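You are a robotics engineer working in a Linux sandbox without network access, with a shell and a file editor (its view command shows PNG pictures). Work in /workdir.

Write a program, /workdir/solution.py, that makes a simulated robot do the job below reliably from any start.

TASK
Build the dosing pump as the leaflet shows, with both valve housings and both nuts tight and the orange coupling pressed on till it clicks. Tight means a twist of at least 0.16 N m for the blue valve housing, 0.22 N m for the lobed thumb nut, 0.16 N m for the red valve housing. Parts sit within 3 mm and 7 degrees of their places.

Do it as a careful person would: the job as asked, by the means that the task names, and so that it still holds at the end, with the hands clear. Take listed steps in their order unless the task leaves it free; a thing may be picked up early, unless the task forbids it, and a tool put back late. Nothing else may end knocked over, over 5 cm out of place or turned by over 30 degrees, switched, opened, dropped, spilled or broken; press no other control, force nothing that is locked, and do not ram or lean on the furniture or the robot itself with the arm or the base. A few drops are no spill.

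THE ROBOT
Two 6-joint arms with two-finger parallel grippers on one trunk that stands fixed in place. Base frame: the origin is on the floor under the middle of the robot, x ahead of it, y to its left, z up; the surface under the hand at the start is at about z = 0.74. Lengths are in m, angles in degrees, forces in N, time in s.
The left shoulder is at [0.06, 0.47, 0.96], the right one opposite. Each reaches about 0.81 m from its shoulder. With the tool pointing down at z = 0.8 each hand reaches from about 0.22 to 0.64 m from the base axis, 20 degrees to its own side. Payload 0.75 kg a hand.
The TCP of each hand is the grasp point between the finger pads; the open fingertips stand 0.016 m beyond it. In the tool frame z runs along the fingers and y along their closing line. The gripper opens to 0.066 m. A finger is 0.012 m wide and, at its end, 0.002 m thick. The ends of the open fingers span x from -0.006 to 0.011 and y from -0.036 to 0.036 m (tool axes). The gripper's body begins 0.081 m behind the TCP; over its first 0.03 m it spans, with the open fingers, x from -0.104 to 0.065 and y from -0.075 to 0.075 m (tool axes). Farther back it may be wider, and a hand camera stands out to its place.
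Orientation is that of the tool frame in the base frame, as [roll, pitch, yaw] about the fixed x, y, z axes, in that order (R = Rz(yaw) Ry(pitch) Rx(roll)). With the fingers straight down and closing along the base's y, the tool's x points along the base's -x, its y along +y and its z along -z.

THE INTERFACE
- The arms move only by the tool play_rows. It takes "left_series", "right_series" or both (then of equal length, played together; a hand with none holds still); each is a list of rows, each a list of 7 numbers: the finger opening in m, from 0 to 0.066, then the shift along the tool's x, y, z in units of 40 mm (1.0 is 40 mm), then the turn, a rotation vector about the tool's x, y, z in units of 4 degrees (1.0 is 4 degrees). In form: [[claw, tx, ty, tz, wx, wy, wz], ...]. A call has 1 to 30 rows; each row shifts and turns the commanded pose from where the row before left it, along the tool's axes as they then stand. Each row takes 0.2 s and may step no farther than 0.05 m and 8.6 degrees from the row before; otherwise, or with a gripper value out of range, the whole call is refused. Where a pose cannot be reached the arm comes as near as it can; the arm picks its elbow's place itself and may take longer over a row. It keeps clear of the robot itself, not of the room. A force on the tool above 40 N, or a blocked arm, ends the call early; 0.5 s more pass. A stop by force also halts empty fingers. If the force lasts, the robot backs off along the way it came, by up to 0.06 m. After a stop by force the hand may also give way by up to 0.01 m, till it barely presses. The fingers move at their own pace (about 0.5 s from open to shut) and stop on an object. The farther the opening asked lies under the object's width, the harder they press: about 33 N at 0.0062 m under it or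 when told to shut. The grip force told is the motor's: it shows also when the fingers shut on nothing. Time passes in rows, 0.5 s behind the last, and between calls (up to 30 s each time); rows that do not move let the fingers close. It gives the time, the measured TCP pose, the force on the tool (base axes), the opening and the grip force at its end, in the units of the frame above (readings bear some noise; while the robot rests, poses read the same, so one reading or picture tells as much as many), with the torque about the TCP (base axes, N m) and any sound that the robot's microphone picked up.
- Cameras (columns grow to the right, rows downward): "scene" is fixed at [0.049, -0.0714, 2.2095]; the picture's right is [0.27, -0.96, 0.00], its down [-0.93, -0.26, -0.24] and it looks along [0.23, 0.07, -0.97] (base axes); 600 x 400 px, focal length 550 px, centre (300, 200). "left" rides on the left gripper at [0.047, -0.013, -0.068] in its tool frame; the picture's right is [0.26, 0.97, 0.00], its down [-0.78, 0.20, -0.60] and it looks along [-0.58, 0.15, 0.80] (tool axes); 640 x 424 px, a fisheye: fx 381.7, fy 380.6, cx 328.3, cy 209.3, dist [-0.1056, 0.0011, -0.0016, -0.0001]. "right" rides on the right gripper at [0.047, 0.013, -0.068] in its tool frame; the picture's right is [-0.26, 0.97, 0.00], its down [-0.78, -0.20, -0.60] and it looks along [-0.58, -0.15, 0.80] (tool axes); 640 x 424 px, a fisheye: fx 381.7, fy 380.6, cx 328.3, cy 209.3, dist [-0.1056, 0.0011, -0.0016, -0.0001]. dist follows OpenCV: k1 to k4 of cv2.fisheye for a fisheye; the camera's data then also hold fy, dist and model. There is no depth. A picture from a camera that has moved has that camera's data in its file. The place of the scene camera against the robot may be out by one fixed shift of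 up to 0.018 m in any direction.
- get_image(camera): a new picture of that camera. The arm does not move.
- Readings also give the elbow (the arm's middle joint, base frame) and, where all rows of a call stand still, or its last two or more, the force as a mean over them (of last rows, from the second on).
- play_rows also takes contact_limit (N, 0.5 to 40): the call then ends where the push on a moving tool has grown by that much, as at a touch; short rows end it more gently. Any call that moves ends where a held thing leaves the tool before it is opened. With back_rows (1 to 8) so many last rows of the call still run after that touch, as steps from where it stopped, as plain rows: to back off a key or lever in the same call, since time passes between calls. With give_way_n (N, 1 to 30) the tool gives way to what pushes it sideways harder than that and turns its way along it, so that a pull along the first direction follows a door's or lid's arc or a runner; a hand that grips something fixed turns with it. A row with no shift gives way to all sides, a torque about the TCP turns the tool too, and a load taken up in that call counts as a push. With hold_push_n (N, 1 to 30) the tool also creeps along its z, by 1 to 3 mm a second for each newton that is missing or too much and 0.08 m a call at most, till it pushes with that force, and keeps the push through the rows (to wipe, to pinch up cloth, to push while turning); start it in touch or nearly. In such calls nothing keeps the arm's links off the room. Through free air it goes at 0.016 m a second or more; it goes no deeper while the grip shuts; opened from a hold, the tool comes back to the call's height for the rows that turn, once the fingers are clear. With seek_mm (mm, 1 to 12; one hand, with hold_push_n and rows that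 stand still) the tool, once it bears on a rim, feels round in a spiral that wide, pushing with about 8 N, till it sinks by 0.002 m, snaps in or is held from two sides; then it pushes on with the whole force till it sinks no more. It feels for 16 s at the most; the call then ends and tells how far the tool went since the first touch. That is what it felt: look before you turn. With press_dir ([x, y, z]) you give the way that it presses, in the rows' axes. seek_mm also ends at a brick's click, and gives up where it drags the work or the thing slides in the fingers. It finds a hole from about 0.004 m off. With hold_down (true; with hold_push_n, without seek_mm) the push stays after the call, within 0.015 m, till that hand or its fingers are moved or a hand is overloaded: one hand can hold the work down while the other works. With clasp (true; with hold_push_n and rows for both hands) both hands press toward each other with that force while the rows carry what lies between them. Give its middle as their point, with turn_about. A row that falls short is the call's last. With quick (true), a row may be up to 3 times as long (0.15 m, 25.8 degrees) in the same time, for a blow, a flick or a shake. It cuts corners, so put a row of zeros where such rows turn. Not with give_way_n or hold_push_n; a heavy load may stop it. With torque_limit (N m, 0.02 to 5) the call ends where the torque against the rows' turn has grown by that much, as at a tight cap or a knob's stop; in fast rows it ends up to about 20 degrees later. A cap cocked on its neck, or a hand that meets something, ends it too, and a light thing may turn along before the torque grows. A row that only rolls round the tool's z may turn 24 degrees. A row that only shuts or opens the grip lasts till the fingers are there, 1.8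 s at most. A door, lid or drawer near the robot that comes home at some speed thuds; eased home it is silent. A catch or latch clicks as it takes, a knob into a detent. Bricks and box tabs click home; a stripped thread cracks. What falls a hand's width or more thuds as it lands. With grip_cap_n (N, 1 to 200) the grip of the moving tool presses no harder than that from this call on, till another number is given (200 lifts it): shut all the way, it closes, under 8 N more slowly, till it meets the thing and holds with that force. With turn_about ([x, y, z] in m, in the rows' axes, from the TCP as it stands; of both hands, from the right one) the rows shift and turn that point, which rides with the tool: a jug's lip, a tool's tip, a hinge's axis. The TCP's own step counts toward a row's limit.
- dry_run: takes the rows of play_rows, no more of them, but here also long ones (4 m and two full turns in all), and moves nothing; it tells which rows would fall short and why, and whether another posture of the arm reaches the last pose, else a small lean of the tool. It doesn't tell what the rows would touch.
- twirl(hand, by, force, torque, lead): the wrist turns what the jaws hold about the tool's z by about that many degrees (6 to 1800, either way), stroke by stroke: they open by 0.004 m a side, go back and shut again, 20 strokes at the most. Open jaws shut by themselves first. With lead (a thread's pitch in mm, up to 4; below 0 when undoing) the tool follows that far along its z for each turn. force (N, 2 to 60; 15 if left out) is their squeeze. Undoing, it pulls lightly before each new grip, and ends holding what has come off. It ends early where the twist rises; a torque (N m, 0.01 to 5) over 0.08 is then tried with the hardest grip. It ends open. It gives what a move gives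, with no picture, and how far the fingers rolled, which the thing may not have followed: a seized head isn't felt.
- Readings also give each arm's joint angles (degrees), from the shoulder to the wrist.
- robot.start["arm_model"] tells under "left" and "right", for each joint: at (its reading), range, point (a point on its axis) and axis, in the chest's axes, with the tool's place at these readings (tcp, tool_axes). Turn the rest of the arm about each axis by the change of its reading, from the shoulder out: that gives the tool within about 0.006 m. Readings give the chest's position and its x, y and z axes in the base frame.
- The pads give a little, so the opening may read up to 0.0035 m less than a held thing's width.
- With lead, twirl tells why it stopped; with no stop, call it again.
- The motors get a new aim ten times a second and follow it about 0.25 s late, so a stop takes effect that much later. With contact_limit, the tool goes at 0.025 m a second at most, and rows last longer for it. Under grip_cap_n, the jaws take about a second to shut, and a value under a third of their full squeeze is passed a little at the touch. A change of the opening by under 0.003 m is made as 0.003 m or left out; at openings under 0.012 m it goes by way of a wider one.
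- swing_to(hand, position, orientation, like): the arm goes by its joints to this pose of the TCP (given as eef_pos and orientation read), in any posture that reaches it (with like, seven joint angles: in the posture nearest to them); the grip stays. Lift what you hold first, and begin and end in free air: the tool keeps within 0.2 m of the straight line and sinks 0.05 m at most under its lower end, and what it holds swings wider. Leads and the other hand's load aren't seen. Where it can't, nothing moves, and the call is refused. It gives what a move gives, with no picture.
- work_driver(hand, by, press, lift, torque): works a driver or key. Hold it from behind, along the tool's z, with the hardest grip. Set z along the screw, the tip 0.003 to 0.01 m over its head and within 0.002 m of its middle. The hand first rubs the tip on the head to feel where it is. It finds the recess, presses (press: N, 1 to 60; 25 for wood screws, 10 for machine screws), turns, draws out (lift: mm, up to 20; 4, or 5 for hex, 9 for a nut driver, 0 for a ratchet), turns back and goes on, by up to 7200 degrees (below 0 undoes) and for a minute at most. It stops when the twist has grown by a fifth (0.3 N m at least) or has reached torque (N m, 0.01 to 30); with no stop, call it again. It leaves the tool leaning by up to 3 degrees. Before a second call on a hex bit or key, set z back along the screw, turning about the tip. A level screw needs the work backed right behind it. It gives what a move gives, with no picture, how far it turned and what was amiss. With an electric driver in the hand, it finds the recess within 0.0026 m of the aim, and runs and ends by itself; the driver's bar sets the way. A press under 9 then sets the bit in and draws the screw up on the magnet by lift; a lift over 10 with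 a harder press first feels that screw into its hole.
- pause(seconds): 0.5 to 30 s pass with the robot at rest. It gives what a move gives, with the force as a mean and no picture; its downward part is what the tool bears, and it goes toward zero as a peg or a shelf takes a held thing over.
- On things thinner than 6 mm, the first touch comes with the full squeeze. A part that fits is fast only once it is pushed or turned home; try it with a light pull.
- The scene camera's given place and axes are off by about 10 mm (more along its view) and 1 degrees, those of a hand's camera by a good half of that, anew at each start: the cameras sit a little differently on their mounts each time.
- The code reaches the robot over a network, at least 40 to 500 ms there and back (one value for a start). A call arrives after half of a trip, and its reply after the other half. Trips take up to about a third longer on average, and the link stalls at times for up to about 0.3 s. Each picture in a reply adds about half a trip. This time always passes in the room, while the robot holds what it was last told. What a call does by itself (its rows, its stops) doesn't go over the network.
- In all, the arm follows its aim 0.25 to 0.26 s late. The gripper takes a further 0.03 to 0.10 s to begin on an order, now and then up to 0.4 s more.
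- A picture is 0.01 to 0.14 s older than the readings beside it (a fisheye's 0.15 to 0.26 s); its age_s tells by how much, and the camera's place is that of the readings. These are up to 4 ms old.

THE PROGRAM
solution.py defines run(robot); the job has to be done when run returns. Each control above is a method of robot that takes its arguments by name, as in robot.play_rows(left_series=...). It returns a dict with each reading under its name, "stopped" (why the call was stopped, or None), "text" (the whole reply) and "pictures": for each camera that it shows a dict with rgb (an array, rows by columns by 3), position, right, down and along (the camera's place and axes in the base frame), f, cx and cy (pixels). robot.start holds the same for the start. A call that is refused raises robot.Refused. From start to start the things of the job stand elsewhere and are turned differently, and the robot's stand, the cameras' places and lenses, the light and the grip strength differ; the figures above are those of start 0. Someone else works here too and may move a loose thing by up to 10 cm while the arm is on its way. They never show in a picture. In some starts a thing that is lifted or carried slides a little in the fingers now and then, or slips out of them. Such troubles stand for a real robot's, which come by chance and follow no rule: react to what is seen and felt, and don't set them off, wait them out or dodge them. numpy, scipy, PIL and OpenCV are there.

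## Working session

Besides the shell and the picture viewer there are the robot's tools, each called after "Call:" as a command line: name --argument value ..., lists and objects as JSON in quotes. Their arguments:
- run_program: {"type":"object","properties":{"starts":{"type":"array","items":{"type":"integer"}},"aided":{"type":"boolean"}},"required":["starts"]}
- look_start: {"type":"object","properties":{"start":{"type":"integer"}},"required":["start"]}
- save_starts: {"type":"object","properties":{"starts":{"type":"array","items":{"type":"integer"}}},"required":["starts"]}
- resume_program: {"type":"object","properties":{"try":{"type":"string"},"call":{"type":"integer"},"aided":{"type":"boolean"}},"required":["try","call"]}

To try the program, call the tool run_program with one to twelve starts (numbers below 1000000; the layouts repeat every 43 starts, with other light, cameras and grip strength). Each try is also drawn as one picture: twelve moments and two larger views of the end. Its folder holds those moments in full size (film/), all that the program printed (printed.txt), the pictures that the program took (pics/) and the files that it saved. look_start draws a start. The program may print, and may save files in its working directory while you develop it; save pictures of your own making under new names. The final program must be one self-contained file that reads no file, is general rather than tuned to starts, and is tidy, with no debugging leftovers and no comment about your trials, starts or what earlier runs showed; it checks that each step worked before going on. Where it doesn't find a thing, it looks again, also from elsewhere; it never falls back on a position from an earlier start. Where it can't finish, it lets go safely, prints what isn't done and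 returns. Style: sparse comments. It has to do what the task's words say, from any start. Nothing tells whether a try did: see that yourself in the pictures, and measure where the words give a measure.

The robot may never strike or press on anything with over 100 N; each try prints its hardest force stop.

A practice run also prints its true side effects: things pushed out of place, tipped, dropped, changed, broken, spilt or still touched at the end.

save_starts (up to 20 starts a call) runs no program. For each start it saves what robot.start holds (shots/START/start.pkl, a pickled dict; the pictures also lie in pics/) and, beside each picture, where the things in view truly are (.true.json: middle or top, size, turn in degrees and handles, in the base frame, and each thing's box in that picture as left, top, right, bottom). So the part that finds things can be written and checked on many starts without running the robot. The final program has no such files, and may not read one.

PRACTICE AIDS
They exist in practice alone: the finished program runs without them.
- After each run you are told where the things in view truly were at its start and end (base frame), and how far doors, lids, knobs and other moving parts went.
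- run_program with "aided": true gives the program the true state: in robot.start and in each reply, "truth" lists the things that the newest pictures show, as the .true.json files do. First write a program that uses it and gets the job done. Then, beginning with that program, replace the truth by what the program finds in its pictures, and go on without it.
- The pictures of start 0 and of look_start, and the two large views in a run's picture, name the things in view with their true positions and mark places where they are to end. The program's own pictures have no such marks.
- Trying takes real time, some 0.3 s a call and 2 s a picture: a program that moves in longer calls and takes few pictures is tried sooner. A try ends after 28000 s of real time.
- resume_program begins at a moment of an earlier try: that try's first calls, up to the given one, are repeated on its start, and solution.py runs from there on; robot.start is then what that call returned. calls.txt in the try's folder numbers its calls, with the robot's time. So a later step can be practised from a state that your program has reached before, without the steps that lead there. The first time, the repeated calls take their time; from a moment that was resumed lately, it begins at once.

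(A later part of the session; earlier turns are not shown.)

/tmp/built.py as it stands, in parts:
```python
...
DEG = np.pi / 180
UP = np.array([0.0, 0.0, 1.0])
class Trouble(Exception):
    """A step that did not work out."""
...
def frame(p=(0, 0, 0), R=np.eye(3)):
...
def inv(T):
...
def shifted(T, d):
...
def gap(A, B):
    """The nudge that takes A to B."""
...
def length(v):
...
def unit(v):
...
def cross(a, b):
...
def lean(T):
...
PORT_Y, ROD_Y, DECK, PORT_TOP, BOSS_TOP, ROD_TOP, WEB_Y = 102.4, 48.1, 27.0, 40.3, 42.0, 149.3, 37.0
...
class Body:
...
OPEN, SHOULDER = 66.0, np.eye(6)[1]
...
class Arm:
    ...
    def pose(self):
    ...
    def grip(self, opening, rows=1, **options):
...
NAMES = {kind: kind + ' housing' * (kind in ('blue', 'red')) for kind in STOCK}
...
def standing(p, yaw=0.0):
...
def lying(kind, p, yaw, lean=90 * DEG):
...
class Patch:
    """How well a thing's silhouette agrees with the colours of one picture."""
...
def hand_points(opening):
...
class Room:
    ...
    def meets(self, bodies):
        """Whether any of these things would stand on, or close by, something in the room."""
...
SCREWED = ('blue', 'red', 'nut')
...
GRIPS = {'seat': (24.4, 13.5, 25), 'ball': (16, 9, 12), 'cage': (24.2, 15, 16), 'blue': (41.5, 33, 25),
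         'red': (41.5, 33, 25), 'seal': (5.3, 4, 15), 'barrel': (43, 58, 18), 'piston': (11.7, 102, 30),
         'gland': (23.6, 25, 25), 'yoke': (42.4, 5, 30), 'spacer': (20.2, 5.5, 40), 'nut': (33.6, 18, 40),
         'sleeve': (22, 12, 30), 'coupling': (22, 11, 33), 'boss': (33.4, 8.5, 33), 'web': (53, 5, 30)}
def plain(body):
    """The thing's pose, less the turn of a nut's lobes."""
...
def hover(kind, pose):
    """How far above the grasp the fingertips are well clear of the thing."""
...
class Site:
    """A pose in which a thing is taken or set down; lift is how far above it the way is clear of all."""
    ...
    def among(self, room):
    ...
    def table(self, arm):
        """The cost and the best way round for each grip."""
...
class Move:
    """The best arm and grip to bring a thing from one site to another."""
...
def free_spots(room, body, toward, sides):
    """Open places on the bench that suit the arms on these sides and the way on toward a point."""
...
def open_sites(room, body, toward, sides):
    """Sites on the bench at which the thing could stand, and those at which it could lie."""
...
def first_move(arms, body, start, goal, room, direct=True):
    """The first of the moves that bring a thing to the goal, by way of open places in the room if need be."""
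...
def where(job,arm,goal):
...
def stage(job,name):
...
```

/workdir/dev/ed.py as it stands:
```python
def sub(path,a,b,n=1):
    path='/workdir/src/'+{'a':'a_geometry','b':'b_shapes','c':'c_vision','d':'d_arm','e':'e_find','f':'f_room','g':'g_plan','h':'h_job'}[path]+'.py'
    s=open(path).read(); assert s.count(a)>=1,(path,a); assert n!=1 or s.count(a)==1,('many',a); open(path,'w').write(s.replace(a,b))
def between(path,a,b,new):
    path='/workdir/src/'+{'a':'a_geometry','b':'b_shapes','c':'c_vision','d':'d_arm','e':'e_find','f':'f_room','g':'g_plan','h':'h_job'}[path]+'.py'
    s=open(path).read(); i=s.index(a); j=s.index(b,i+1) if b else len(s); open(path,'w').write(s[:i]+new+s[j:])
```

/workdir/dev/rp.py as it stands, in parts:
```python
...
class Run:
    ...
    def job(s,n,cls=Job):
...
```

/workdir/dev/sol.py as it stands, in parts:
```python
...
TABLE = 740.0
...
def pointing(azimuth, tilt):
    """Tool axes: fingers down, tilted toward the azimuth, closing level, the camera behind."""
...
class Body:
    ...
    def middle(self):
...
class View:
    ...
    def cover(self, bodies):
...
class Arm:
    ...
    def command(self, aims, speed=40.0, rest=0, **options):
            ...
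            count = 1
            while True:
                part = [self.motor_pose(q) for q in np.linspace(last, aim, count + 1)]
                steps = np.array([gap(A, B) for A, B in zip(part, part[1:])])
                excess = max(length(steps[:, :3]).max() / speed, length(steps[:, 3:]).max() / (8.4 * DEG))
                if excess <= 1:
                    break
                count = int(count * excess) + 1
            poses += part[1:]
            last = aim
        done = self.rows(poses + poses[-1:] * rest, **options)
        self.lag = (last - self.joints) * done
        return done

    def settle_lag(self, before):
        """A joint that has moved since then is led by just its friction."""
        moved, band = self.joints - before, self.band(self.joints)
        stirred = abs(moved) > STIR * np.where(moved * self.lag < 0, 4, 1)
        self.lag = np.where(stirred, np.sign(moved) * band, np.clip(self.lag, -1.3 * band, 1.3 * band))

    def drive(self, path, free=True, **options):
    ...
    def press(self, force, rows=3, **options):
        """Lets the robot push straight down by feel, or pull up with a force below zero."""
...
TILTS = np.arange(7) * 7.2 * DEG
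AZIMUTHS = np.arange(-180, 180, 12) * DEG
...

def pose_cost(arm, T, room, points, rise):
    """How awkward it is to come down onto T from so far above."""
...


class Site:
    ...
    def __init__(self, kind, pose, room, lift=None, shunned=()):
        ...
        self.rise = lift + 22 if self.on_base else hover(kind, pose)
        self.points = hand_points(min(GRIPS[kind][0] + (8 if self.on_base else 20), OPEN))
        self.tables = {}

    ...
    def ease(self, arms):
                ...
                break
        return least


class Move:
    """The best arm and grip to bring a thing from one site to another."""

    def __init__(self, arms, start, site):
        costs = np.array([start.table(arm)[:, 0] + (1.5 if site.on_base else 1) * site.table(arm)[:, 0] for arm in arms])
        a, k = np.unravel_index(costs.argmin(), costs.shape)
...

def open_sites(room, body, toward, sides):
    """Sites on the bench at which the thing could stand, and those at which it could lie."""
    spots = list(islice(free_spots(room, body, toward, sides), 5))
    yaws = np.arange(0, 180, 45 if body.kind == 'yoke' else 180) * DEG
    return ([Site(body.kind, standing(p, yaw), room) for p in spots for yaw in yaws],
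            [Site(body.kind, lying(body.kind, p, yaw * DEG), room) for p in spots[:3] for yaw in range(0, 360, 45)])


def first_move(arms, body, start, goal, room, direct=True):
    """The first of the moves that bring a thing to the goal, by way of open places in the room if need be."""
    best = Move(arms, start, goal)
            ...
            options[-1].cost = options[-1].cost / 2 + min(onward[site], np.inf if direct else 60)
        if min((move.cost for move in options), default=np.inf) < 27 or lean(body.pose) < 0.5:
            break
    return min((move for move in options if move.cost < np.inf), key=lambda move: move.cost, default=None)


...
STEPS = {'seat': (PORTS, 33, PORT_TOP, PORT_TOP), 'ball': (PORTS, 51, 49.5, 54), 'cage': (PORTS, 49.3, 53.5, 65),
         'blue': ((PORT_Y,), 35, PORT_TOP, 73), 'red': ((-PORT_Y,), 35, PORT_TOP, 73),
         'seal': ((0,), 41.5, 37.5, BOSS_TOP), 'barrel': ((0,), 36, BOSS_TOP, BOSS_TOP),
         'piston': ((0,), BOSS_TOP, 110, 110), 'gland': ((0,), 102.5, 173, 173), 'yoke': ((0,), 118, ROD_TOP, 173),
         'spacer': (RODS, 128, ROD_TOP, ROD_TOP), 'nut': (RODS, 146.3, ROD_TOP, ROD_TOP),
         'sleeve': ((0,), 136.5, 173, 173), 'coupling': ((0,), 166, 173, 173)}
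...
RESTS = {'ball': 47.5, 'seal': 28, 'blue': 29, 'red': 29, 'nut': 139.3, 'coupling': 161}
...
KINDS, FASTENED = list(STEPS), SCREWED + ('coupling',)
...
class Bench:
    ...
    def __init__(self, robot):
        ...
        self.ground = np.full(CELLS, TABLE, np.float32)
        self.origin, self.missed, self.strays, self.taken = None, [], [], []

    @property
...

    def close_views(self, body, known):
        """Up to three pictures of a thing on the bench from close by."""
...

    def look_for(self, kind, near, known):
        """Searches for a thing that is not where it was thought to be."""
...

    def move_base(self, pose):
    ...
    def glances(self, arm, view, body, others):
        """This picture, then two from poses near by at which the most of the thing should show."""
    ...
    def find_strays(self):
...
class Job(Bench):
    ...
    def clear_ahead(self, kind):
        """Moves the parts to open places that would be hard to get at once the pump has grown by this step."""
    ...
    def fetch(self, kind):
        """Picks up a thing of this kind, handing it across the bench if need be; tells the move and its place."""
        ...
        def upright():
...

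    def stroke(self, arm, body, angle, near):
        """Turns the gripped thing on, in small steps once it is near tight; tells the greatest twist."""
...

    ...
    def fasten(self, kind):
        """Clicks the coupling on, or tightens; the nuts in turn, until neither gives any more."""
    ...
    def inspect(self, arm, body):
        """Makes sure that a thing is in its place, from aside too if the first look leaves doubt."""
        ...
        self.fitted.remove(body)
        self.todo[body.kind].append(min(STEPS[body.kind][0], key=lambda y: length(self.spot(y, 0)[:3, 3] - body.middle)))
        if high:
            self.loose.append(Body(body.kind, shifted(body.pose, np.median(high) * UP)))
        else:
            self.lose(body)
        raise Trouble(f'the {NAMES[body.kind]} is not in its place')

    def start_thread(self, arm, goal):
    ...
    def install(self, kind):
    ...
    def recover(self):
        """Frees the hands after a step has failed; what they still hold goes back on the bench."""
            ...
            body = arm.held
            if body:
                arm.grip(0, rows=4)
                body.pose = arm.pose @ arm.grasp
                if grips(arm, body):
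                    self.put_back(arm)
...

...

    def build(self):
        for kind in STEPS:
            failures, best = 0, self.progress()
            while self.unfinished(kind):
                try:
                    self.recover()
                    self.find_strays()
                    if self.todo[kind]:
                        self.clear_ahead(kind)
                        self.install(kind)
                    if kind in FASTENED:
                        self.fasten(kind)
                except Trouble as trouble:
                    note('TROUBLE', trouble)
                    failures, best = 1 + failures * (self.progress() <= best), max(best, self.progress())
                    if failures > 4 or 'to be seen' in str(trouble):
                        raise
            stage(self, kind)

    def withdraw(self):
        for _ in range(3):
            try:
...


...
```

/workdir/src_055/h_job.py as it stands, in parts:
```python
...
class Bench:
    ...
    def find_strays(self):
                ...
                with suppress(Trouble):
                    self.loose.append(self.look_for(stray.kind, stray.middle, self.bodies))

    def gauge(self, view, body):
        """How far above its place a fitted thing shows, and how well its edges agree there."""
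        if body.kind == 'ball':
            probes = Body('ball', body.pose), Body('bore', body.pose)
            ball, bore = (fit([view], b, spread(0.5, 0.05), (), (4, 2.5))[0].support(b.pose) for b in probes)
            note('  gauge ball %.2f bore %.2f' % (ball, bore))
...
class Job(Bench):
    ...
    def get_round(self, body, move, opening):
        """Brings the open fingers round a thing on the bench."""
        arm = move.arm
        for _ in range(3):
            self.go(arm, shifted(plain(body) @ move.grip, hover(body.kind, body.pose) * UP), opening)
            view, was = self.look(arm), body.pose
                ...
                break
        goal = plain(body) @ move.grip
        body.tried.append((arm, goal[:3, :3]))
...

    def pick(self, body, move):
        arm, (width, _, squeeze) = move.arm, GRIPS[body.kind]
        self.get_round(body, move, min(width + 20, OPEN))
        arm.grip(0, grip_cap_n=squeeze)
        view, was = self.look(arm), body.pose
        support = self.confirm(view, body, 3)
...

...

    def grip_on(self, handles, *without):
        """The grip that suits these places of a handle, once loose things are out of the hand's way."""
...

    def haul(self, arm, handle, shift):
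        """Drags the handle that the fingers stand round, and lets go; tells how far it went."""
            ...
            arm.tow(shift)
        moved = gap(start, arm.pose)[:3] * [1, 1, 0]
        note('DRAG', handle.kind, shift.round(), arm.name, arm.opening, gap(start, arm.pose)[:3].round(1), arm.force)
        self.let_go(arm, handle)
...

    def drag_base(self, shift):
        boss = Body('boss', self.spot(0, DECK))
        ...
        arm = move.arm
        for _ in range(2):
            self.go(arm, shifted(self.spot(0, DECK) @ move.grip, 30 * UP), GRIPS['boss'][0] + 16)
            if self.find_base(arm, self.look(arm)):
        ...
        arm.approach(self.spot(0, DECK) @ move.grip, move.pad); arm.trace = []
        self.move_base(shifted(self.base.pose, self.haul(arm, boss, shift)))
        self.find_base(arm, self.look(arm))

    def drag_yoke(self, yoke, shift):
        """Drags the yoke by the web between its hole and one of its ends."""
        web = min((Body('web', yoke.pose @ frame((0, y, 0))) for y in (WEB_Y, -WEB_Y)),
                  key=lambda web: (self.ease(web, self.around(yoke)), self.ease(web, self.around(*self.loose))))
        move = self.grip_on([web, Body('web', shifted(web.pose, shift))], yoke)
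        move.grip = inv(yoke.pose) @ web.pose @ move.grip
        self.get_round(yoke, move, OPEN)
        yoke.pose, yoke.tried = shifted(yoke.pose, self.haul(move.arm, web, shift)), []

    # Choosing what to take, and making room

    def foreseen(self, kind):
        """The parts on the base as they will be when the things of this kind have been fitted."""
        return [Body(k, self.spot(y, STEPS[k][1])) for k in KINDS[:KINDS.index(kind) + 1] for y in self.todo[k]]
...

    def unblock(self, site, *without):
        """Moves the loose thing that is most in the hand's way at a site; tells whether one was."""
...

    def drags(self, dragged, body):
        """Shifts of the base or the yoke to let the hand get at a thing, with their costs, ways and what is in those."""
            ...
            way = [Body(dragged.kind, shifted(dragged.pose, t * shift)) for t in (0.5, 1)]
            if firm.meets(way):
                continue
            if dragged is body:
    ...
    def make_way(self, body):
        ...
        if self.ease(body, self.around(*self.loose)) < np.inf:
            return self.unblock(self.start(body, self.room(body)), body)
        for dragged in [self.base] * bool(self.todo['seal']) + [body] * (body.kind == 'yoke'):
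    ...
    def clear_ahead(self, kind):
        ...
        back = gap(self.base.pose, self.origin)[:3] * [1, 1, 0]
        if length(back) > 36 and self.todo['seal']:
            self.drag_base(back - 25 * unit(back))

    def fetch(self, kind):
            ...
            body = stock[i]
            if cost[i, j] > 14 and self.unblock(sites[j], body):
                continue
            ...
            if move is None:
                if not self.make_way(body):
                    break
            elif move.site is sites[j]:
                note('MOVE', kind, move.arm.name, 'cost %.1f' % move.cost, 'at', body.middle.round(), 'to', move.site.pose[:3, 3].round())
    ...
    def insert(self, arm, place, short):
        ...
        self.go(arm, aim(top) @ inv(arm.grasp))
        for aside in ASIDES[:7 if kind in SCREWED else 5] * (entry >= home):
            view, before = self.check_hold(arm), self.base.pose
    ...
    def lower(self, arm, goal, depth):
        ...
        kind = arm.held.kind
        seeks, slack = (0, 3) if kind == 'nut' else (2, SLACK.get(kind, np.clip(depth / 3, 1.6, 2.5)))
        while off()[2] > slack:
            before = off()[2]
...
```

Call:
resume_program --try "055_start71" --call 55 --aided true

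```text
start 71: the program ran to its end; ended at 154 s after 40 calls; force stops 0; side effects: dp block is still touched; picture: runs/059_start71/film.png
truly, at the start (base frame, m): valve seat middle [0.523, 0.199, 0.75], turned -43.0 degrees; valve ball middle [0.339, 0.308, 0.748], turned 61.0 degrees; ball cage middle [0.567, 0.108, 0.751], turned 167.0 degrees; brass spacer middle [0.505, 0.079, 0.745], turned 61.0 degrees; valve seat middle [0.263, -0.004, 0.75], turned 131.0 degrees; valve ball middle [0.487, 0.022, 0.748], turned 3.0 degrees; ball cage middle [0.351, 0.123, 0.751], turned 106.0 degrees; brass spacer middle [0.311, 0.049, 0.745], turned -83.0 degrees; barrel seal middle [0.352, 0.184, 0.744], turned -3.0 degrees; pump barrel middle [0.494, 0.263, 0.777], turned -97.0 degrees; pump piston middle [0.359, -0.437, 0.805], turned 137.0 degrees; rod gland middle [0.494, -0.179, 0.757], turned 46.0 degrees; pump yoke middle [0.321, -0.285, 0.745], turned 109.0 degrees; stroke sleeve middle [0.334, -0.063, 0.751], turned 178.0 degrees; blue valve housing middle [0.487, 0.369, 0.765], turned -72.0 degrees; lobed thumb nut middle [0.546, 0.001, 0.752], turned -87.0 degrees
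truly, at the end (base frame, m): valve seat middle [0.523, 0.199, 0.75], turned -43.0 degrees; valve ball middle [0.339, 0.308, 0.748], turned 61.0 degrees; ball cage middle [0.567, 0.108, 0.751], turned 167.0 degrees; valve seat middle [0.263, -0.004, 0.75], turned 131.0 degrees; ball cage middle [0.351, 0.123, 0.751], turned 106.0 degrees; brass spacer middle [0.311, 0.049, 0.745], turned -83.0 degrees; barrel seal middle [0.352, 0.184, 0.744], turned -3.0 degrees; pump barrel middle [0.494, 0.263, 0.777], turned -97.0 degrees; pump piston middle [0.359, -0.437, 0.805], turned 137.0 degrees; rod gland middle [0.494, -0.179, 0.757], turned 46.0 degrees; pump yoke middle [0.321, -0.285, 0.745], turned 109.0 degrees; stroke sleeve middle [0.334, -0.063, 0.751], turned 178.0 degrees; blue valve housing middle [0.487, 0.369, 0.765], turned -72.0 degrees; lobed thumb nut middle [0.546, 0.001, 0.752], turned -87.0 degrees; red valve housing middle [0.277, 0.39, 0.761], turned -136.0 degrees; lobed thumb nut middle [0.492, -0.319, 0.752], turned -128.0 degrees
t hand): the arm was blocked; the commanded pose is now the measured one
  68 end [-1.   3.4 -0.2 -0.4  0.1 -1.6] [-0.7 -1.9  0.5]
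  69 down [-1.   3.4 -0.2 -0.4  0.1 -1.6] [-3.2 -8.8  2.9]
  70 (14, 20, 0) [ 2.1  2.  -0.3 -0.3  0.6 -1.3] [-14.3 -19.5   7.7] [-0.1  0.2 -0.3 -0.9 -1.2 -0.2]
  71 end [ 1.9  1.7 -0.2 -0.3  0.6 -1.4] [ -6.  -13.    2.8]
  72 down [ 2.   1.8 -0.3 -0.4  0.5 -1.7] [ -9.9 -18.3   4.8]
  73 (0, -34, 0) [-0.1 -0.8 -0.2  0.8 -0.8  1. ] [ 5.8 15.3  3.1] [-0.3  0.4  0.8  0.9  0.6 -0.6]
  74 (0, -34, 0) [-2.2 -4.2 -0.2  1.1 -0.9  2.1] [10.7 25.5 -2. ] [-0.6  0.5  0.2  1.9  2.  -1.2]
  75 (0, -34, 0) [-4.5 -8.1 -0.1  0.8 -0.5  2. ] [ 9.3 25.4 -3. ] [-0.9  0.1  1.   1.5  1.9 -0.6]
  76 (0, -34, 0) [ -7.2 -14.5  -0.3   0.6  -0.4   1.5] [ 7.4 24.8 -3.8] [-1.4  0.   0.8  1.5  1.8 -1. ]
  77 (0, -34, 0) [ -9.  -19.8  -0.3   0.7  -0.1   1.1] [ 5.5 26.6 -3.4] [-1.8  0.1  0.6  1.4  1.8 -1.5]
  78 (0, -34, 0) [ -9.5 -21.6  -0.2   0.6   0.2   1.1] [ 3.  25.7 -4.3] [-2.3 -0.3  1.1  1.1  1.9 -1.3]
  79 (0, -34, 0) [ -9.5 -27.1  -0.3   0.1   0.5   0.8] [ 1.6 25.3 -4.3] [-2.7 -0.2  0.7  0.7  1.9 -1.2]
  80 (0, -34, 0) [ -9.5 -28.    0.1   0.1   0.5   0.8] [-4.5 19.2 -4.9] [-3.3 -0.2  0.7  0.4  2.  -1.2]
  81 (0, -34, 0) [ -9.1 -29.7  -0.1  -0.1   0.6   0.7] [-8.9 18.9 -1.9] [-3.8 -0.2  0.4  0.1  2.1 -1.2]
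  82 (0, -34, 0) [ -8.9 -30.2  -0.1  -0.2   0.7   0.8] [-7.4 23.6 -6.1] [-4.3 -0.1  0.2 -0.4  2.2 -0.9]
  83 (0, -34, 0) [ -8.2 -30.9   0.2  -0.3   0.7   0.7] [-11.9  17.8  -3.8] [-4.7 -0.1 -0.1 -0.8  2.3 -0.6]
  84 (0, -34, 0) [ -3.  -35.7   0.1  -0.1   0.7  -0.4] [-10.7   8.9 -10.8] [-4.5 -0.1 -0.2 -1.3  2.  -0.8]
  85 end [  3.8 -40.9  -0.3   0.1   0.5  -1.3] [ 3.7  5.4 -0.2]
  86 down [  3.8 -40.9  -0.3   0.1   0.5  -1.3] [ 2.5  2.4 -0.4]
  87 (20, 25, 0) [ 0.7  0.9  0.  -0.2  0.8 -0.8] [-12.9 -27.2   3.8] [ 0.   0.8 -1.6 -0.7 -0.3 -0.6]
  88 (20, 25, 0) [ 4.3  7.  -0.2 -0.1  0.5 -0.7] [-14.8 -25.4   5.7] [-0.1  0.7 -1.8 -0.6 -0.3 -1.1]
  89 (20, 25, 0) [ 8.5 13.4 -0.6 -0.   0.8 -0.6] [-12.8 -26.7   0.3] [-0.1  0.4 -1.5 -1.1 -0.3 -0.9]
  90 (20, 25, 0) [12.2 18.7 -0.7  0.1  0.5 -0.2] [-12.  -23.2  -1.2] [-0.2  0.4 -1.9 -0.9 -0.  -1.4]
  91 (20, 25, 0) [15.  23.  -0.6  0.   0.6  0.2] [-11.7 -24.6  -1.5] [-0.3  0.3 -2.1 -1.2  0.3 -1.3]
  92 (20, 25, 0) [16.6 25.2 -0.7 -0.2  0.4  0.3] [-12.3 -22.5  -4.5] [-0.5 -0.1 -1.9 -1.3  0.4 -1.2]
  93 end [16.7 25.2 -0.9 -0.2  0.2  0.3] [1.6 0.5 1.9]
  94 down [16.6 25.2 -0.9 -0.2  0.1  0.3] [-0.1 -1.7  2.9]
```

```bash
cd /workdir/runs; head -24 059_start71/log.txt | cut -c1-200
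```

```text
  55 32.9 [-1.8  0.7  5.1]
  56 (-14, 14, 0) [-0.   0.1  0.1 -0.2  0.1 -0.2] [ -2.  -13.9   3.3] [ 0.7  0.4 -1.   0.3  0.6 -0.2]
  57 (-14, 14, 0) [ 0.1  0.3  0.  -0.6  0.1 -1.1] [ -1.5 -16.9   2.7] [ 1.3  0.1 -0.6  0.1 -0.   0.1]
  58 (-14, 14, 0) [ 0.1  0.5 -0.2 -0.8  0.1 -1.7] [  2.6 -13.9   2.7] [ 1.9 -0.2 -0.3 -0.1 -0.6  0.4]
  59 (-14, 14, 0) [ 0.1  0.6 -0.2 -0.9 -0.  -1.7] [ -0.1 -23.8   4.3] [ 2.6 -0.3 -0.4  0.  -0.9  0.4]
  60 (-14, 14, 0) [ 0.1  0.8 -0.2 -0.9 -0.1 -1.8] [  2.5 -25.3   5.9] [ 3.2 -0.5 -0.3  0.2 -1.2  0.5]
  61 (-14, 14, 0) [ 0.   0.8 -0.2 -0.9 -0.2 -1.9] [  2.5 -29.3   4.6] [ 3.8 -0.7 -0.3  0.3 -1.6  0.4]
  62 (-14, 14, 0) [ 0.   0.9 -0.2 -0.9 -0.2 -1.9] [  6.2 -21.    4.9] [ 4.4 -0.9 -0.3  0.5 -1.8  0.4]
  63 (-14, 14, 0) [ 0.   1.3 -0.2 -0.9 -0.2 -1.9] [  0.1 -30.3  11.8] [ 5.  -1.1 -0.2  0.5 -2.2  0.5]
  64 (-14, 14, 0) [-1.1  3.9 -0.1 -0.2 -0.2 -1.7] [  8.2 -20.7   4.4] [ 5.5 -1.2 -0.2  0.7 -2.   0. ]
  65 (-14, 14, 0) [-1.1  4.  -0.1 -0.2 -0.2 -1.7] [ 11.  -17.4   4.4] [ 6.2 -1.4 -0.1  0.8 -2.1 -0.1]
  66 (-14, 14, 0) [-1.1  4.  -0.1 -0.2 -0.1 -1.7] [ 12.  -16.2   5.2] [ 6.8 -1.6 -0.   0.9 -2.2 -0.2]
  67     >> play_rows {} stopped in row 2 (right hand): the arm was blocked; the commanded pose is now the measured one
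  68 end [-1.   3.4 -0.2 -0.4  0.1 -1.6] [-0.7 -1.9  0.5]
  69 down [-1.   3.4 -0.2 -0.4  0.1 -1.6] [-3.2 -8.8  2.9]
  70 (14, 20, 0) [ 2.1  2.  -0.3 -0.3  0.6 -1.3] [-14.3 -19.5   7.7] [-0.1  0.2 -0.3 -0.9 -1.2 -0.2]
  71 end [ 1.9  1.7 -0.2 -0.3  0.6 -1.4] [ -6.  -13.    2.8]
  72 down [ 2.   1.8 -0.3 -0.4  0.5 -1.7] [ -9.9 -18.3   4.8]
  73 (0, -34, 0) [-0.1 -0.8 -0.2  0.8 -0.8  1. ] [ 5.8 15.3  3.1] [-0.3  0.4  0.8  0.9  0.6 -0.6]
  74 (0, -34, 0) [-2.2 -4.2 -0.2  1.1 -0.9  2.1] [10.7 25.5 -2. ] [-0.6  0.5  0.2  1.9  2.  -1.2]
  75 (0, -34, 0) [-4.5 -8.1 -0.1  0.8 -0.5  2. ] [ 9.3 25.4 -3. ] [-0.9  0.1  1.   1.5  1.9 -0.6]
  76 (0, -34, 0) [ -7.2 -14.5  -0.3   0.6  -0.4   1.5] [ 7.4 24.8 -3.8] [-1.4  0.   0.8  1.5  1.8 -1. ]
  77 (0, -34, 0) [ -9.  -19.8  -0.3   0.7  -0.1   1.1] [ 5.5 26.6 -3.4] [-1.8  0.1  0.6  1.4  1.8 -1.5]
  78 (0, -34, 0) [ -9.5 -21.6  -0.2   0.6   0.2   1.1] [ 3.  25.7 -4.3] [-2.3 -0.3  1.1  1.1  1.9 -1.3]
```

```bash
cd /workdir/dev; cat > e_tmp.py <<'E'
from ed import *
# seal opening, more relay spots, scarcity
sub('g',"""def pose_cost(arm, T, room, points, rise):""","""def opening_for(kind):
    return min(GRIPS[kind][0] + (14 if kind == 'seal' else 20), OPEN)


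def pose_cost(arm, T, room, points, rise):""")
sub('g',"""hand_points(min(GRIPS[kind][0] + (8 if self.on_base else 20), OPEN))""","""hand_points(GRIPS[kind][0] + 8 if self.on_base else opening_for(kind))""")
sub('g',"""                break
        return least

""","""                break
        return least

    def scarcity(self, arms):
        \"\"\"A cost that is the higher, the fewer grips will do.\"\"\"
        return 60 / (sum((self.table(arm)[:, 0] < 20).sum() for arm in arms) + 0.5)

""")
between('g',"def open_sites(","def first_move(",'''def open_sites(room, body, toward, sides):
    """Groups of sites on the bench: the best to stand the thing at, some to lay it at, and more to stand it at."""
    spots = list(islice(free_spots(room, body, toward, sides), 17))
    yaws = np.arange(0, 180, 45 if body.kind == 'yoke' else 180) * DEG
    best, more = ([Site(body.kind, standing(p, yaw), room) for p in group for yaw in yaws] for group in (spots[:5], spots[5:]))
    laid = [Site(body.kind, lying(body.kind, p, yaw * DEG), room) for p in spots[:3] for yaw in range(0, 360, 45)]
    return best, laid * bool(lean(body.pose) > 0.5), more


''')
sub('g',"""        if min((move.cost for move in options), default=np.inf) < 27 or lean(body.pose) < 0.5:
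""","""        if min((move.cost for move in options), default=np.inf) < (27 if lean(body.pose) > 0.5 else np.inf):
""")
sub('h',"self.get_round(body, move, min(width + 20, OPEN))","self.get_round(body, move, opening_for(body.kind))")
sub('h',"""        arm, (width, _, squeeze) = move.arm, GRIPS[body.kind]
""","""        arm = move.arm
""")
sub('h',"""        arm.grip(0, grip_cap_n=squeeze)
        view, was""","""        arm.grip(0, grip_cap_n=GRIPS[body.kind][2])
        view, was""")
# get_round
between('h',"        for _ in range(3):\n            self.go(arm, shifted(plain(body) @ move.grip","        goal = plain(body) @ move.grip",'''        for tries_left in (2, 1, 0):
            self.go(arm, shifted(plain(body) @ move.grip, hover(body.kind, body.pose) * UP), opening)
            view, was = self.look(arm), body.pose
            support, score = self.confirm(view, body, 7 if body.kind == 'piston' else 12), Patch(view, body).score
            settled = length(gap(was, body.pose)[:2]) < 6
            note('  look', body.kind, 'support %.2f' % support, 'patch %.2f' % score, gap(was, body.pose)[:2].round(1), 'tilt %.0f' % (arm.tilt / DEG), (arm.joints / DEG).round())
            if support < np.interp(score, (0, 0.2, 0.6), (0.5, 0.36, 0.25)) or not (settled or tries_left):
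                snap('gone', view, self.bodies)
                self.lose(body)
                raise Trouble(f'the {NAMES[body.kind]} is no longer there')
            if settled:
                break
''')
# dragging
between('h',"    def grip_on(","    def haul(",'''    def grip_on(self, arms, handles, *without):
        """The grip that suits these places of a handle, once loose things are out of the hand's way."""
        for _ in range(4):
            sites = [self.start(handle, self.room(*without)) for handle in handles]
            if not any(self.unblock(site, without, lambda site: site.ease(arms)) for site in sites):
                break
        move = Move(arms, sites[0], sites[-1])
        if move.cost == np.inf:
            raise Trouble('no grip to drag with')
        return move

''')
sub('h',"""        moved = gap(start, arm.pose)[:3] * [1, 1, 0]
""","""        moved = gap(start, arm.pose)[:3] * [1, 1, 0]
""")
between('h',"    def drag_base(","        for _ in range(2):\n            self.go(arm, shifted(self.spot(0, DECK)",'''    def haulers(self, shift):
        """The arms that can drag the heavy base this way; their first joints are too weak to take it sideways."""
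        site = self.start(Body('boss', self.spot(0, DECK)), self.room(*self.loose))
        return [arm for arm in self.arms
                if abs(cross(self.base.middle - arm.shoulder, unit(shift))[2]) < 330 and site.ease([arm]) < np.inf]

    def drag_base(self, shift):
        boss = Body('boss', self.spot(0, DECK))
        move = self.grip_on(self.haulers(shift), [boss])
        arm = move.arm
''')
sub('h',"self.haul(arm, boss, shift)))","self.haul(arm, boss, shift + 4 * UP)))")
between('h',"    def drag_yoke(","    # Choosing what to take",'''    def drag_yoke(self, yoke, shift):
        """Drags the yoke by the web between its hole and one of its ends, half the way if no grip suits the whole."""
        def cost(webs, *gone):
            return Move(self.arms, *(self.start(web, self.room(*gone)) for web in webs)).cost + 100 / length(webs[1].middle - webs[0].middle)

        webs = min(([Body('web', shifted(yoke.pose @ frame((0, y, 0)), t * shift)) for t in (0, part)]
                    for y, part in product((WEB_Y, -WEB_Y), (1, 0.5))), key=lambda webs: (cost(webs, yoke), cost(webs, *self.loose)))
        move = self.grip_on(self.arms, webs, yoke)
        move.grip = inv(yoke.pose) @ webs[0].pose @ move.grip
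        self.get_round(yoke, move, OPEN)
        yoke.pose, yoke.tried = shifted(yoke.pose, self.haul(move.arm, webs[0], webs[1].middle - webs[0].middle)), []

''')
between('h',"    def unblock(","    def drags(",'''    def unblock(self, site, without, measure=None, spared=()):
        """Moves the loose thing that is most in the hand's way at a site, or one that blocks that; tells whether it did."""
        def cost(*gone):
            there = site.among(self.room(*without, *gone))
            return measure(there) if measure else there.ease(self.arms)

        now, spared = cost(), (*without, *spared)
        if now < 13 or not (least := cost(*self.loose)) < now - 4:
            return False
        near = sorted((b for b in self.loose if b not in spared), key=lambda b: length(b.middle - site.pose[:3, 3]))[:6]
        effects = {b: (cost(b), -cost(*(other for other in self.loose if other is not b))) for b in near}
        culprits = [b for b in sorted(near, key=effects.get) if effects[b][0] < now - 1 or -effects[b][1] > least + 1][:3]
        return (any(self.stow(b) for b in culprits)
                or any(self.unblock(self.start(b, self.room(b)), [b], spared=spared) for b in culprits))

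''')
sub('h',"            if firm.meets(way):\n","            if firm.meets(way) or (dragged is self.base and not self.haulers(shift)):\n")
sub('h',"self.unblock(self.start(body, self.room(body)), body)","self.unblock(self.start(body, self.room(body)), [body])")
sub('h',"self.unblock(sites[j], body):","self.unblock(sites[j], [body]):")
sub('h',"        if length(back) > 36 and self.todo['seal']:\n","        if length(back) > 36 and self.todo['seal'] and self.haulers(back):\n")
sub('h',"""                if not self.make_way(body):
                    break
            elif""","""                if not (self.make_way(body) or self.unblock(sites[j], [body], lambda site: site.scarcity(self.arms))):
                    break
            elif""")
# ball in the seal
sub('h',"""                    self.loose.append(self.look_for(stray.kind, stray.middle, self.bodies))
""","""                    self.loose.append(self.look_for(stray.kind, stray.middle, self.bodies))
        # A ball inside the seal is reckoned to lie at its wall, where a finger would push it.
        for seal, ball in product(self.loose, repeat=2):
            off = (ball.middle - seal.middle) * [1, 1, 0]
            if (seal.kind, ball.kind) == ('seal', 'ball') and length(off) < 12:
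                ball.pose = standing(seal.middle + 12 * unit(off))
""")
# cage: no seeking
sub('h',"""        seeks, slack = (0, 3) if kind == 'nut' else (2, SLACK.get(kind, np.clip(depth / 3, 1.6, 2.5)))
""","""        # Feeling round would tip a nut, or the seat under a cage; a cage drops into place by itself.
        seeks, slack = {'nut': (0, 3), 'cage': (0, 5)}.get(kind, (2, SLACK.get(kind, np.clip(depth / 3, 1.6, 2.5))))
""")
sub('h',"ASIDES[:7 if kind in SCREWED else 5] * (entry >= home)","ASIDES[:7 if kind in SCREWED else 5] * (entry >= home)")
E
python3 e_tmp.py; grep -n "while off()\[2\] > slack" -B3 -A3 ../src/h_job.py
```

```text
616-        kind = arm.held.kind
617-        # Feeling round would tip a nut, or the seat under a cage; a cage drops into place by itself.
618-        seeks, slack = {'nut': (0, 3), 'cage': (0, 5)}.get(kind, (2, SLACK.get(kind, np.clip(depth / 3, 1.6, 2.5))))
619:        while off()[2] > slack:
620-            before = off()[2]
621-            arm.press(3, rows=int(np.clip(before / 3 + 4, 4, 16)))
622-            note('  press', where(self, arm, goal))
```

```bash
cd /workdir/dev; cat > e_tmp.py <<'E'
from ed import *
between('h',"        while off()[2] > slack:\n","    def stroke(",'''        while True:
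            before = off()[2]
            arm.press(3, rows=int(np.clip(before / 3 + 4, 4, 16)))
            note('  press', where(self, arm, goal))
            stuck = off()[2] > max(slack, before - 3)
            if stuck and not seeks:
                return off()[2] < depth - 10 and upright()
            if stuck:
                arm.press(4, seek_mm=3)
                note('  seek', where(self, arm, goal))
                seeks, slack = seeks - 1, max(slack, min(0.75 * depth, 2.8))
            if length(off()[:2]) > (3.3 if kind == 'nut' else 4.5 if off()[2] > depth - 4 else 8):
                return off()[2] < depth - 10 and upright()
            if (stuck or off()[2] <= slack) and not upright():
                return False
            if off()[2] <= slack:
                return True

''')
sub('h',"ASIDES[:7 if kind in SCREWED else 5] * (entry >= home)","ASIDES[:7 if kind in SCREWED else 1 if kind == 'cage' else 5] * (entry >= home)")
sub('h',"        self.origin, self.missed, self.strays, self.taken = None, [], [], []\n","        self.origin, self.missed, self.strays, self.taken, self.unsure = None, [], [], [], False\n")
between('h',"    def close_views(","    def look_for(",'''    def watch(self, body, top):
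        """Brings an empty hand over a thing that reaches up to top; tells the arm, if one gets there."""
        room, points, options = self.room(), hand_points(OPEN), []
        for arm, azimuth, tilt in product(self.arms, AZIMUTHS, TILTS):
            axes = pointing(azimuth, tilt)
            T = frame(body.middle - axes[:, 2] * (top + 45 - body.middle[2]) / np.cos(tilt), axes)
            options.append((pose_cost(arm, T, room, points, 20) + (tilt / (25 * DEG)) ** 2, arm, T))
        for cost, arm, T in sorted(options, key=front)[:5]:
            if cost < np.inf and not any(arm.held for arm in self.arms):
                with suppress(Trouble):
                    self.go(arm, T, OPEN)
                    return arm

    def close_views(self, body, known):
        """Up to three pictures of a thing on the bench from close by."""
        arm = self.watch(body, TABLE + max(body.shape.height, 2 * body.shape.radius))
        views = list(self.glances(arm, arm.look(), body, known)) if arm else []
        for view in views:
            view.cover([b for b in known if length(b.middle - view.eye) < length(body.middle - view.eye)])
        return views

''')
sub('h',"""        self.todo[body.kind].append(min(STEPS[body.kind][0], key=lambda y: length(self.spot(y, 0)[:3, 3] - body.middle)))
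        if high:
            self.loose.append(Body(body.kind, shifted(body.pose, np.median(high) * UP)))
        else:
            self.lose(body)
        raise Trouble(f'the {NAMES[body.kind]} is not in its place')
""","""        self.todo[body.kind].append(self.place_of(body))
        if high:
            self.loose.append(Body(body.kind, shifted(body.pose, np.median(high) * UP)))
        else:
            self.lose(body)
            self.unsure = True
        raise Trouble(f'the {NAMES[body.kind]} is not in its place')

    def place_of(self, body):
        return min(STEPS[body.kind][0], key=lambda y: length(self.spot(y, 0)[:3, 3] - body.middle))

    def review(self):
        \"\"\"Makes sure of the uppermost thing at each place on the base, as a mishap may have knocked it off.\"\"\"
        for body in {self.place_of(body): body for body in self.fitted}.values():
            if body.kind not in FASTENED and all(length((b.middle - body.middle)[:2]) > 25 for b in self.loose):
                if arm := self.watch(body, body.pose[2, 3] + body.shape.height):
                    self.inspect(arm, body)
        self.unsure = False
""")
sub('h',"""            if body:
                arm.grip(0, rows=4)
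""","""            if body:
                self.unsure = True
                arm.grip(0, rows=4)
""")
between('h',"    def build(self):","    def withdraw(",'''    def build(self):
        failures = best = 0
        while kind := next(filter(self.unfinished, KINDS), None):
            try:
                self.recover()
                if self.unsure:
                    self.review()
                self.find_strays()
                if self.todo[kind]:
                    self.clear_ahead(kind)
                    self.install(kind)
                if kind in FASTENED:
                    self.fasten(kind)
                if not self.unfinished(kind): stage(self, kind)
            except Trouble as trouble:
                note('TROUBLE', trouble)
                failures, best = 1 + failures * (self.progress() <= best), max(best, self.progress())
                if failures > 6 or 'to be seen' in str(trouble):
                    raise

''')
E
python3 e_tmp.py; cat ../src/*.py > sol.py; cat > t_x.py <<'E'
from rp import *
sol.note=print
def dummy(job):
    def relay(body,move): print('RELAY',body.kind,move.arm.name,round(move.cost,1),body.middle.round(),move.site.pose[:3,3].round()); body.pose=move.site.pose
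    def pick(body,move): print('PICK',body.kind,move.arm.name,round(move.cost,1))
    job.relay=relay; job.pick=pick; job.unsure=False
    def haul(arm,handle,shift): print('HAUL',arm.name,handle.kind,shift.round()); return shift*[1,1,0]
    job.haul=haul; job.get_round=lambda *a:None
    def drag_base(shift):
        m=job.grip_on(job.haulers(shift),[Body('boss',job.spot(0,DECK))]); print('DRAG BASE',m.arm.name,shift.round()); job.move_base(shifted(job.base.pose,shift))
    job.drag_base=drag_base
    return job
def play(name,n=0):
    t0=time.time(); print('=====',name); job=dummy(Run(name).job(n))
    while kind:=next((k for k in KINDS if job.todo[k]),None):
        try:
            job.find_strays(); job.clear_ahead(kind); move,y=job.fetch(kind)
        except Trouble as t: print('TROUBLE',t); break
        body=min((b for b in job.loose if b.kind==kind),key=lambda b:Move([move.arm],job.start(b,job.room(b)),move.site).cost)
        body.pose=job.spot(y,RESTS.get(kind,STEPS[kind][1])); job.loose.remove(body); job.fitted.append(body); job.todo[kind].remove(y)
    print('end %.0f s'%(time.time()-t0),'base off',gap(job.origin,job.base.pose)[:2].round())
for name in sys.argv[1:]: play(name)
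E
(timeout 550 python3 t_x.py 055_start74 055_start70 055_start72 > /tmp/x1.txt 2>&1 &) ; timeout 550 python3 t_x.py 055_start68 055_start71 055_start67 > /tmp/x2.txt 2>&1; sleep 20; cat /tmp/x1.txt /tmp/x2.txt | awk '/^PICK/{printf "%s:%s:%s ",$2,substr($3,1,1),$4; next} {print}'
```

```text
===== 055_start74
RELAY ball right 11.1 [ 300. -359.  748.] [ 534. -340.  740.]
HAUL right web [23. 10.  0.]
MOVE seat right cost 5.8 at [ 637. -101.  750.] to [ 381. -398.  773.]
seat:r:5.8 MOVE seat right cost 8.1 at [203. -37. 750.] to [ 379. -193.  773.]
seat:r:8.1 MOVE ball right cost 4.0 at [ 534. -340.  748.] to [ 381. -398.  791.]
ball:r:4.0 MOVE ball right cost 4.3 at [337.  97. 748.] to [ 379. -193.  791.]
ball:r:4.3 MOVE cage right cost 5.7 at [306.  29. 752.] to [ 381. -398.  789.]
cage:r:5.7 MOVE cage right cost 11.0 at [591.   6. 752.] to [ 379. -193.  789.]
cage:r:11.0 MOVE blue right cost 9.7 at [249. 142. 765.] to [ 379. -193.  775.]
blue:r:9.7 MOVE red right cost 16.0 at [ 475. -105.  761.] to [ 381. -398.  775.]
red:r:16.0 MOVE seal right cost 10.6 at [393. 137. 744.] to [ 380. -295.  782.]
seal:r:10.6 MOVE barrel right cost 3.8 at [ 240. -162.  777.] to [ 380. -295.  776.]
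barrel:r:3.8 MOVE piston right cost 3.1 at [ 339. -695.  806.] to [ 380. -295.  782.]
piston:r:3.1 MOVE gland right cost 5.4 at [ 461. -652.  757.] to [ 380. -295.  843.]
gland:r:5.4 MOVE yoke right cost 7.8 at [ 259. -318.  745.] to [ 380. -295.  858.]
yoke:r:7.8 MOVE spacer right cost 5.4 at [ 492. -482.  746.] to [ 379. -247.  868.]
spacer:r:5.4 MOVE spacer right cost 5.5 at [ 499. -399.  746.] to [ 380. -343.  868.]
spacer:r:5.5 MOVE nut right cost 3.5 at [ 344. -516.  752.] to [ 380. -343.  886.]
nut:r:3.5 MOVE nut right cost 5.3 at [ 558. -450.  752.] to [ 379. -247.  886.]
nut:r:5.3 MOVE sleeve right cost 6.0 at [ 271. -432.  751.] to [ 380. -295.  877.]
sleeve:r:6.0 MOVE coupling right cost 5.7 at [ 480. -300.  753.] to [ 380. -295.  906.]
coupling:r:5.7 end 35 s base off [0. 0.]
===== 055_start70
RELAY seal right 17.5 [ 532. -193.  744.] [ 542. -364.  740.]
MOVE seat right cost 4.8 at [295. -28. 750.] to [ 432. -356.  773.]
seat:r:4.8 MOVE seat right cost 5.1 at [366. 104. 750.] to [ 433. -151.  773.]
seat:r:5.1 MOVE ball right cost 4.1 at [ 543. -188.  748.] to [ 432. -356.  791.]
ball:r:4.1 MOVE ball right cost 8.4 at [517.  15. 748.] to [ 433. -151.  791.]
ball:r:8.4 MOVE cage right cost 5.7 at [498. -77. 752.] to [ 432. -356.  789.]
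cage:r:5.7 MOVE cage right cost 9.1 at [450.  59. 752.] to [ 433. -151.  789.]
cage:r:9.1 MOVE blue left cost 14.1 at [627.  10. 765.] to [ 433. -151.  775.]
blue:l:14.1 MOVE red right cost 17.8 at [ 319. -126.  761.] to [ 432. -356.  775.]
red:r:17.8 MOVE seal right cost 10.3 at [ 542. -364.  744.] to [ 433. -254.  781.]
seal:r:10.3 MOVE barrel right cost 7.2 at [298. 153. 777.] to [ 433. -254.  776.]
barrel:r:7.2 MOVE piston right cost 3.1 at [ 328. -226.  806.] to [ 433. -254.  782.]
piston:r:3.1 MOVE gland right cost 5.4 at [ 547. -533.  757.] to [ 433. -254.  842.]
gland:r:5.4 MOVE yoke right cost 5.9 at [ 316. -351.  745.] to [ 433. -254.  858.]
yoke:r:5.9 MOVE spacer right cost 5.4 at [ 546. -628.  746.] to [ 433. -206.  868.]
spacer:r:5.4 MOVE spacer right cost 5.4 at [ 267. -249.  746.] to [ 432. -302.  868.]
spacer:r:5.4 MOVE nut right cost 3.4 at [ 503. -454.  752.] to [ 432. -302.  886.]
nut:r:3.4 MOVE nut right cost 3.5 at [ 325. -745.  752.] to [ 433. -206.  886.]
nut:r:3.5 MOVE sleeve right cost 5.9 at [ 445. -576.  751.] to [ 433. -254.  876.]
sleeve:r:5.9 MOVE coupling right cost 5.4 at [ 405. -522.  753.] to [ 433. -254.  906.]
coupling:r:5.4 end 34 s base off [0. 0.]
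===== 055_start72
MOVE seat left cost 4.3 at [492. 227. 750.] to [431. -43. 773.]
seat:l:4.3 MOVE seat right cost 5.0 at [528. -67. 750.] to [ 434. -248.  773.]
seat:r:5.0 MOVE ball left cost 4.9 at [246. -99. 748.] to [431. -43. 791.]
ball:l:4.9 Traceback (most recent call last):
  File "/workdir/dev/sol.py", line 710, in allows
    return 'fall short' not in self.robot.dry_run(**self.series(poses))['text']
                               ^^^^^^^^^^^^^^^^^^
AttributeError: 'NoneType' object has no attribute 'dry_run'

During handling of the above exception, another exception occurred:

Traceback (most recent call last):
  File "/workdir/dev/t_x.py", line 22, in <module>
    for name in sys.argv[1:]: play(name)
                              ~~~~^^^^^^
  File "/workdir/dev/t_x.py", line 17, in play
    job.find_strays(); job.clear_ahead(kind); move,y=job.fetch(kind)
                                                     ~~~~~~~~~^^^^^^
  File "/workdir/dev/sol.py", line 2101, in fetch
    self.loose.append(self.look_for(kind, self.base.middle, self.bodies))
                      ~~~~~~~~~~~~~^^^^^^^^^^^^^^^^^^^^^^^^^^^^^^^^^^^^^
  File "/workdir/dev/sol.py", line 1735, in look_for
    self.go(arm, T, 0 if arm.held else OPEN)
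    ~~~~~~~^^^^^^^^^^^^^^^^^^^^^^^^^^^^^^^^^
  File "/workdir/dev/sol.py", line 1642, in go
    self.travel(arm, T)
    ~~~~~~~~~~~^^^^^^^^
  File "/workdir/dev/sol.py", line 1647, in travel
    path = self.room(arm.held).route(arm, T, laden(arm, arm.opening))
  File "/workdir/dev/sol.py", line 1322, in route
    if arm.allows(path):
       ~~~~~~~~~~^^^^^^
  File "/workdir/dev/sol.py", line 711, in allows
    except self.robot.Refused:
           ^^^^^^^^^^^^^^^^^^
AttributeError: 'NoneType' object has no attribute 'Refused'
===== 055_start68
MOVE seat left cost 4.0 at [596. 360. 750.] to [425.  57. 773.]
seat:l:4.0 RELAY seat left 11.1 [500.  56. 750.] [278. 116. 740.]
MOVE seat right cost 4.4 at [278. 116. 750.] to [ 426. -148.  773.]
seat:r:4.4 MOVE ball left cost 3.8 at [602. 123. 748.] to [425.  57. 791.]
ball:l:3.8 MOVE ball right cost 4.7 at [351.  11. 748.] to [ 426. -148.  791.]
ball:r:4.7 MOVE cage left cost 5.6 at [381. 372. 752.] to [425.  57. 789.]
cage:l:5.6 MOVE cage right cost 8.8 at [231. -56. 752.] to [ 426. -148.  789.]
cage:r:8.8 MOVE blue left cost 6.9 at [268.  13. 765.] to [425.  57. 775.]
blue:l:6.9 RELAY red left 23.9 [514. 145. 761.] [270. -13. 761.]
RELAY red left 17.4 [270.  21. 761.] [326. 100. 740.]
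MOVE red right cost 6.9 at [326. 100. 774.] to [ 426. -148.  775.]
red:r:6.9 RELAY seal left 21.7 [528. 343. 744.] [262. 196. 740.]
MOVE seal right cost 15.4 at [262. 196. 744.] to [425. -46. 782.]
seal:r:15.4 MOVE barrel left cost 6.3 at [508. 269. 777.] to [425. -46. 776.]
barrel:l:6.3 MOVE piston right cost 3.2 at [338. -48. 806.] to [425. -46. 782.]
piston:r:3.2 MOVE gland right cost 5.8 at [ 320. -324.  757.] to [425. -46. 843.]
gland:r:5.8 MOVE yoke right cost 5.9 at [ 506. -468.  745.] to [425. -46. 858.]
yoke:r:5.9 MOVE spacer right cost 5.4 at [ 404. -454.  746.] to [425. -94. 868.]
spacer:r:5.4 MOVE spacer right cost 6.4 at [ 337. -405.  746.] to [425.   2. 868.]
spacer:r:6.4 MOVE nut right cost 3.3 at [ 279. -115.  752.] to [425. -94. 886.]
nut:r:3.3 MOVE nut right cost 5.1 at [ 470. -243.  752.] to [425.   2. 886.]
nut:r:5.1 MOVE sleeve right cost 7.4 at [534. -95. 751.] to [425. -46. 877.]
sleeve:r:7.4 MOVE coupling right cost 6.7 at [597. -66. 753.] to [425. -46. 906.]
coupling:r:6.7 end 42 s base off [0. 0.]
===== 055_start71
DRAG BASE left [-14.  14.   0.]
RELAY ball left 11.2 [487.  19. 748.] [550. 420. 740.]
MOVE seat right cost 4.6 at [262.  -6. 750.] to [416. -40. 773.]
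seat:r:4.6 MOVE seat left cost 4.9 at [525. 197. 750.] to [417. 165. 773.]
seat:l:4.9 MOVE ball left cost 3.7 at [550. 420. 748.] to [417. 165. 791.]
ball:l:3.7 MOVE ball left cost 10.2 at [339. 305. 748.] to [416. -40. 791.]
ball:l:10.2 MOVE cage left cost 6.5 at [351. 122. 752.] to [417. 165. 789.]
cage:l:6.5 MOVE cage left cost 9.1 at [568. 106. 752.] to [416. -40. 789.]
cage:l:9.1 MOVE blue left cost 6.5 at [489. 368. 765.] to [417. 165. 775.]
blue:l:6.5 RELAY red left 23.9 [279. 390. 761.] [262. -93. 761.]
RELAY red right 16.6 [262. -59. 761.] [ 422. -260.  740.]
MOVE red right cost 7.0 at [ 422. -260.  774.] to [416. -40. 775.]
red:r:7.0 MOVE seal right cost 10.1 at [353. 182. 744.] to [416.  62. 782.]
seal:r:10.1 MOVE barrel left cost 3.3 at [496. 262. 777.] to [416.  62. 776.]
barrel:l:3.3 MOVE piston right cost 5.2 at [ 357. -439.  805.] to [416.  62. 782.]
piston:r:5.2 MOVE gland right cost 7.5 at [ 493. -181.  757.] to [416.  62. 843.]
gland:r:7.5 MOVE yoke right cost 8.6 at [ 319. -287.  745.] to [416.  62. 858.]
yoke:r:8.6 MOVE spacer right cost 6.2 at [312.  48. 746.] to [416.  14. 868.]
spacer:r:6.2 MOVE spacer left cost 11.0 at [505.  77. 746.] to [417. 110. 868.]
spacer:l:11.0 MOVE nut right cost 5.3 at [ 491. -322.  752.] to [416.  14. 886.]
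nut:r:5.3 MOVE nut left cost 7.0 at [545.  -1. 752.] to [417. 110. 886.]
nut:l:7.0 MOVE sleeve left cost 8.5 at [333. -65. 751.] to [416.  62. 877.]
sleeve:l:8.5 MOVE coupling right cost 7.6 at [ 372. -110.  753.] to [416.  62. 906.]
coupling:r:7.6 end 37 s base off [-14.  14.]
===== 055_start67
RELAY red left 17.1 [395.  36. 761.] [294.  76. 740.]
DRAG BASE right [-18.  -8.   0.]
RELAY sleeve left 14.4 [541.   2. 751.] [ 286. -148.  740.]
MOVE seat left cost 4.3 at [544. 402. 750.] to [463.  42. 773.]
seat:l:4.3 RELAY seat left 10.3 [356. 289. 750.] [374.  44. 740.]
MOVE seat right cost 4.0 at [374.  44. 750.] to [ 461. -163.  773.]
seat:r:4.0 MOVE ball left cost 3.9 at [290. 142. 748.] to [463.  42. 791.]
ball:l:3.9 MOVE ball right cost 10.0 at [290. 142. 748.] to [ 461. -163.  791.]
ball:r:10.0 MOVE cage left cost 5.5 at [498. 431. 752.] to [463.  42. 789.]
cage:l:5.5 MOVE cage right cost 6.8 at [ 457. -271.  752.] to [ 461. -163.  789.]
cage:r:6.8 MOVE blue left cost 7.2 at [598. 128. 765.] to [463.  42. 775.]
blue:l:7.2 MOVE red right cost 6.8 at [294.  76. 774.] to [ 461. -163.  775.]
red:r:6.8 MOVE seal left cost 11.2 at [663. 260. 744.] to [462. -60. 782.]
seal:l:11.2 MOVE barrel left cost 7.2 at [587. 326. 777.] to [462. -60. 776.]
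barrel:l:7.2 MOVE piston right cost 3.4 at [ 478. -335.  806.] to [462. -60. 782.]
piston:r:3.4 MOVE gland right cost 7.7 at [589. -59. 757.] to [462. -60. 843.]
gland:r:7.7 MOVE yoke right cost 6.5 at [ 372. -349.  745.] to [462. -60. 858.]
yoke:r:6.5 MOVE spacer right cost 5.4 at [288. -99. 746.] to [ 462. -108.  868.]
spacer:r:5.4 MOVE spacer right cost 5.9 at [313.  29. 746.] to [463. -12. 868.]
spacer:r:5.9 MOVE nut right cost 3.3 at [ 460. -497.  752.] to [ 462. -108.  886.]
nut:r:3.3 MOVE nut right cost 6.6 at [ 571. -185.  752.] to [463. -12. 886.]
nut:r:6.6 MOVE sleeve right cost 5.8 at [ 286. -148.  751.] to [462. -60. 877.]
sleeve:r:5.8 MOVE coupling right cost 15.5 at [ 416. -129.  753.] to [462. -60. 906.]
coupling:r:15.5 end 37 s base off [-18.  -8.]
```

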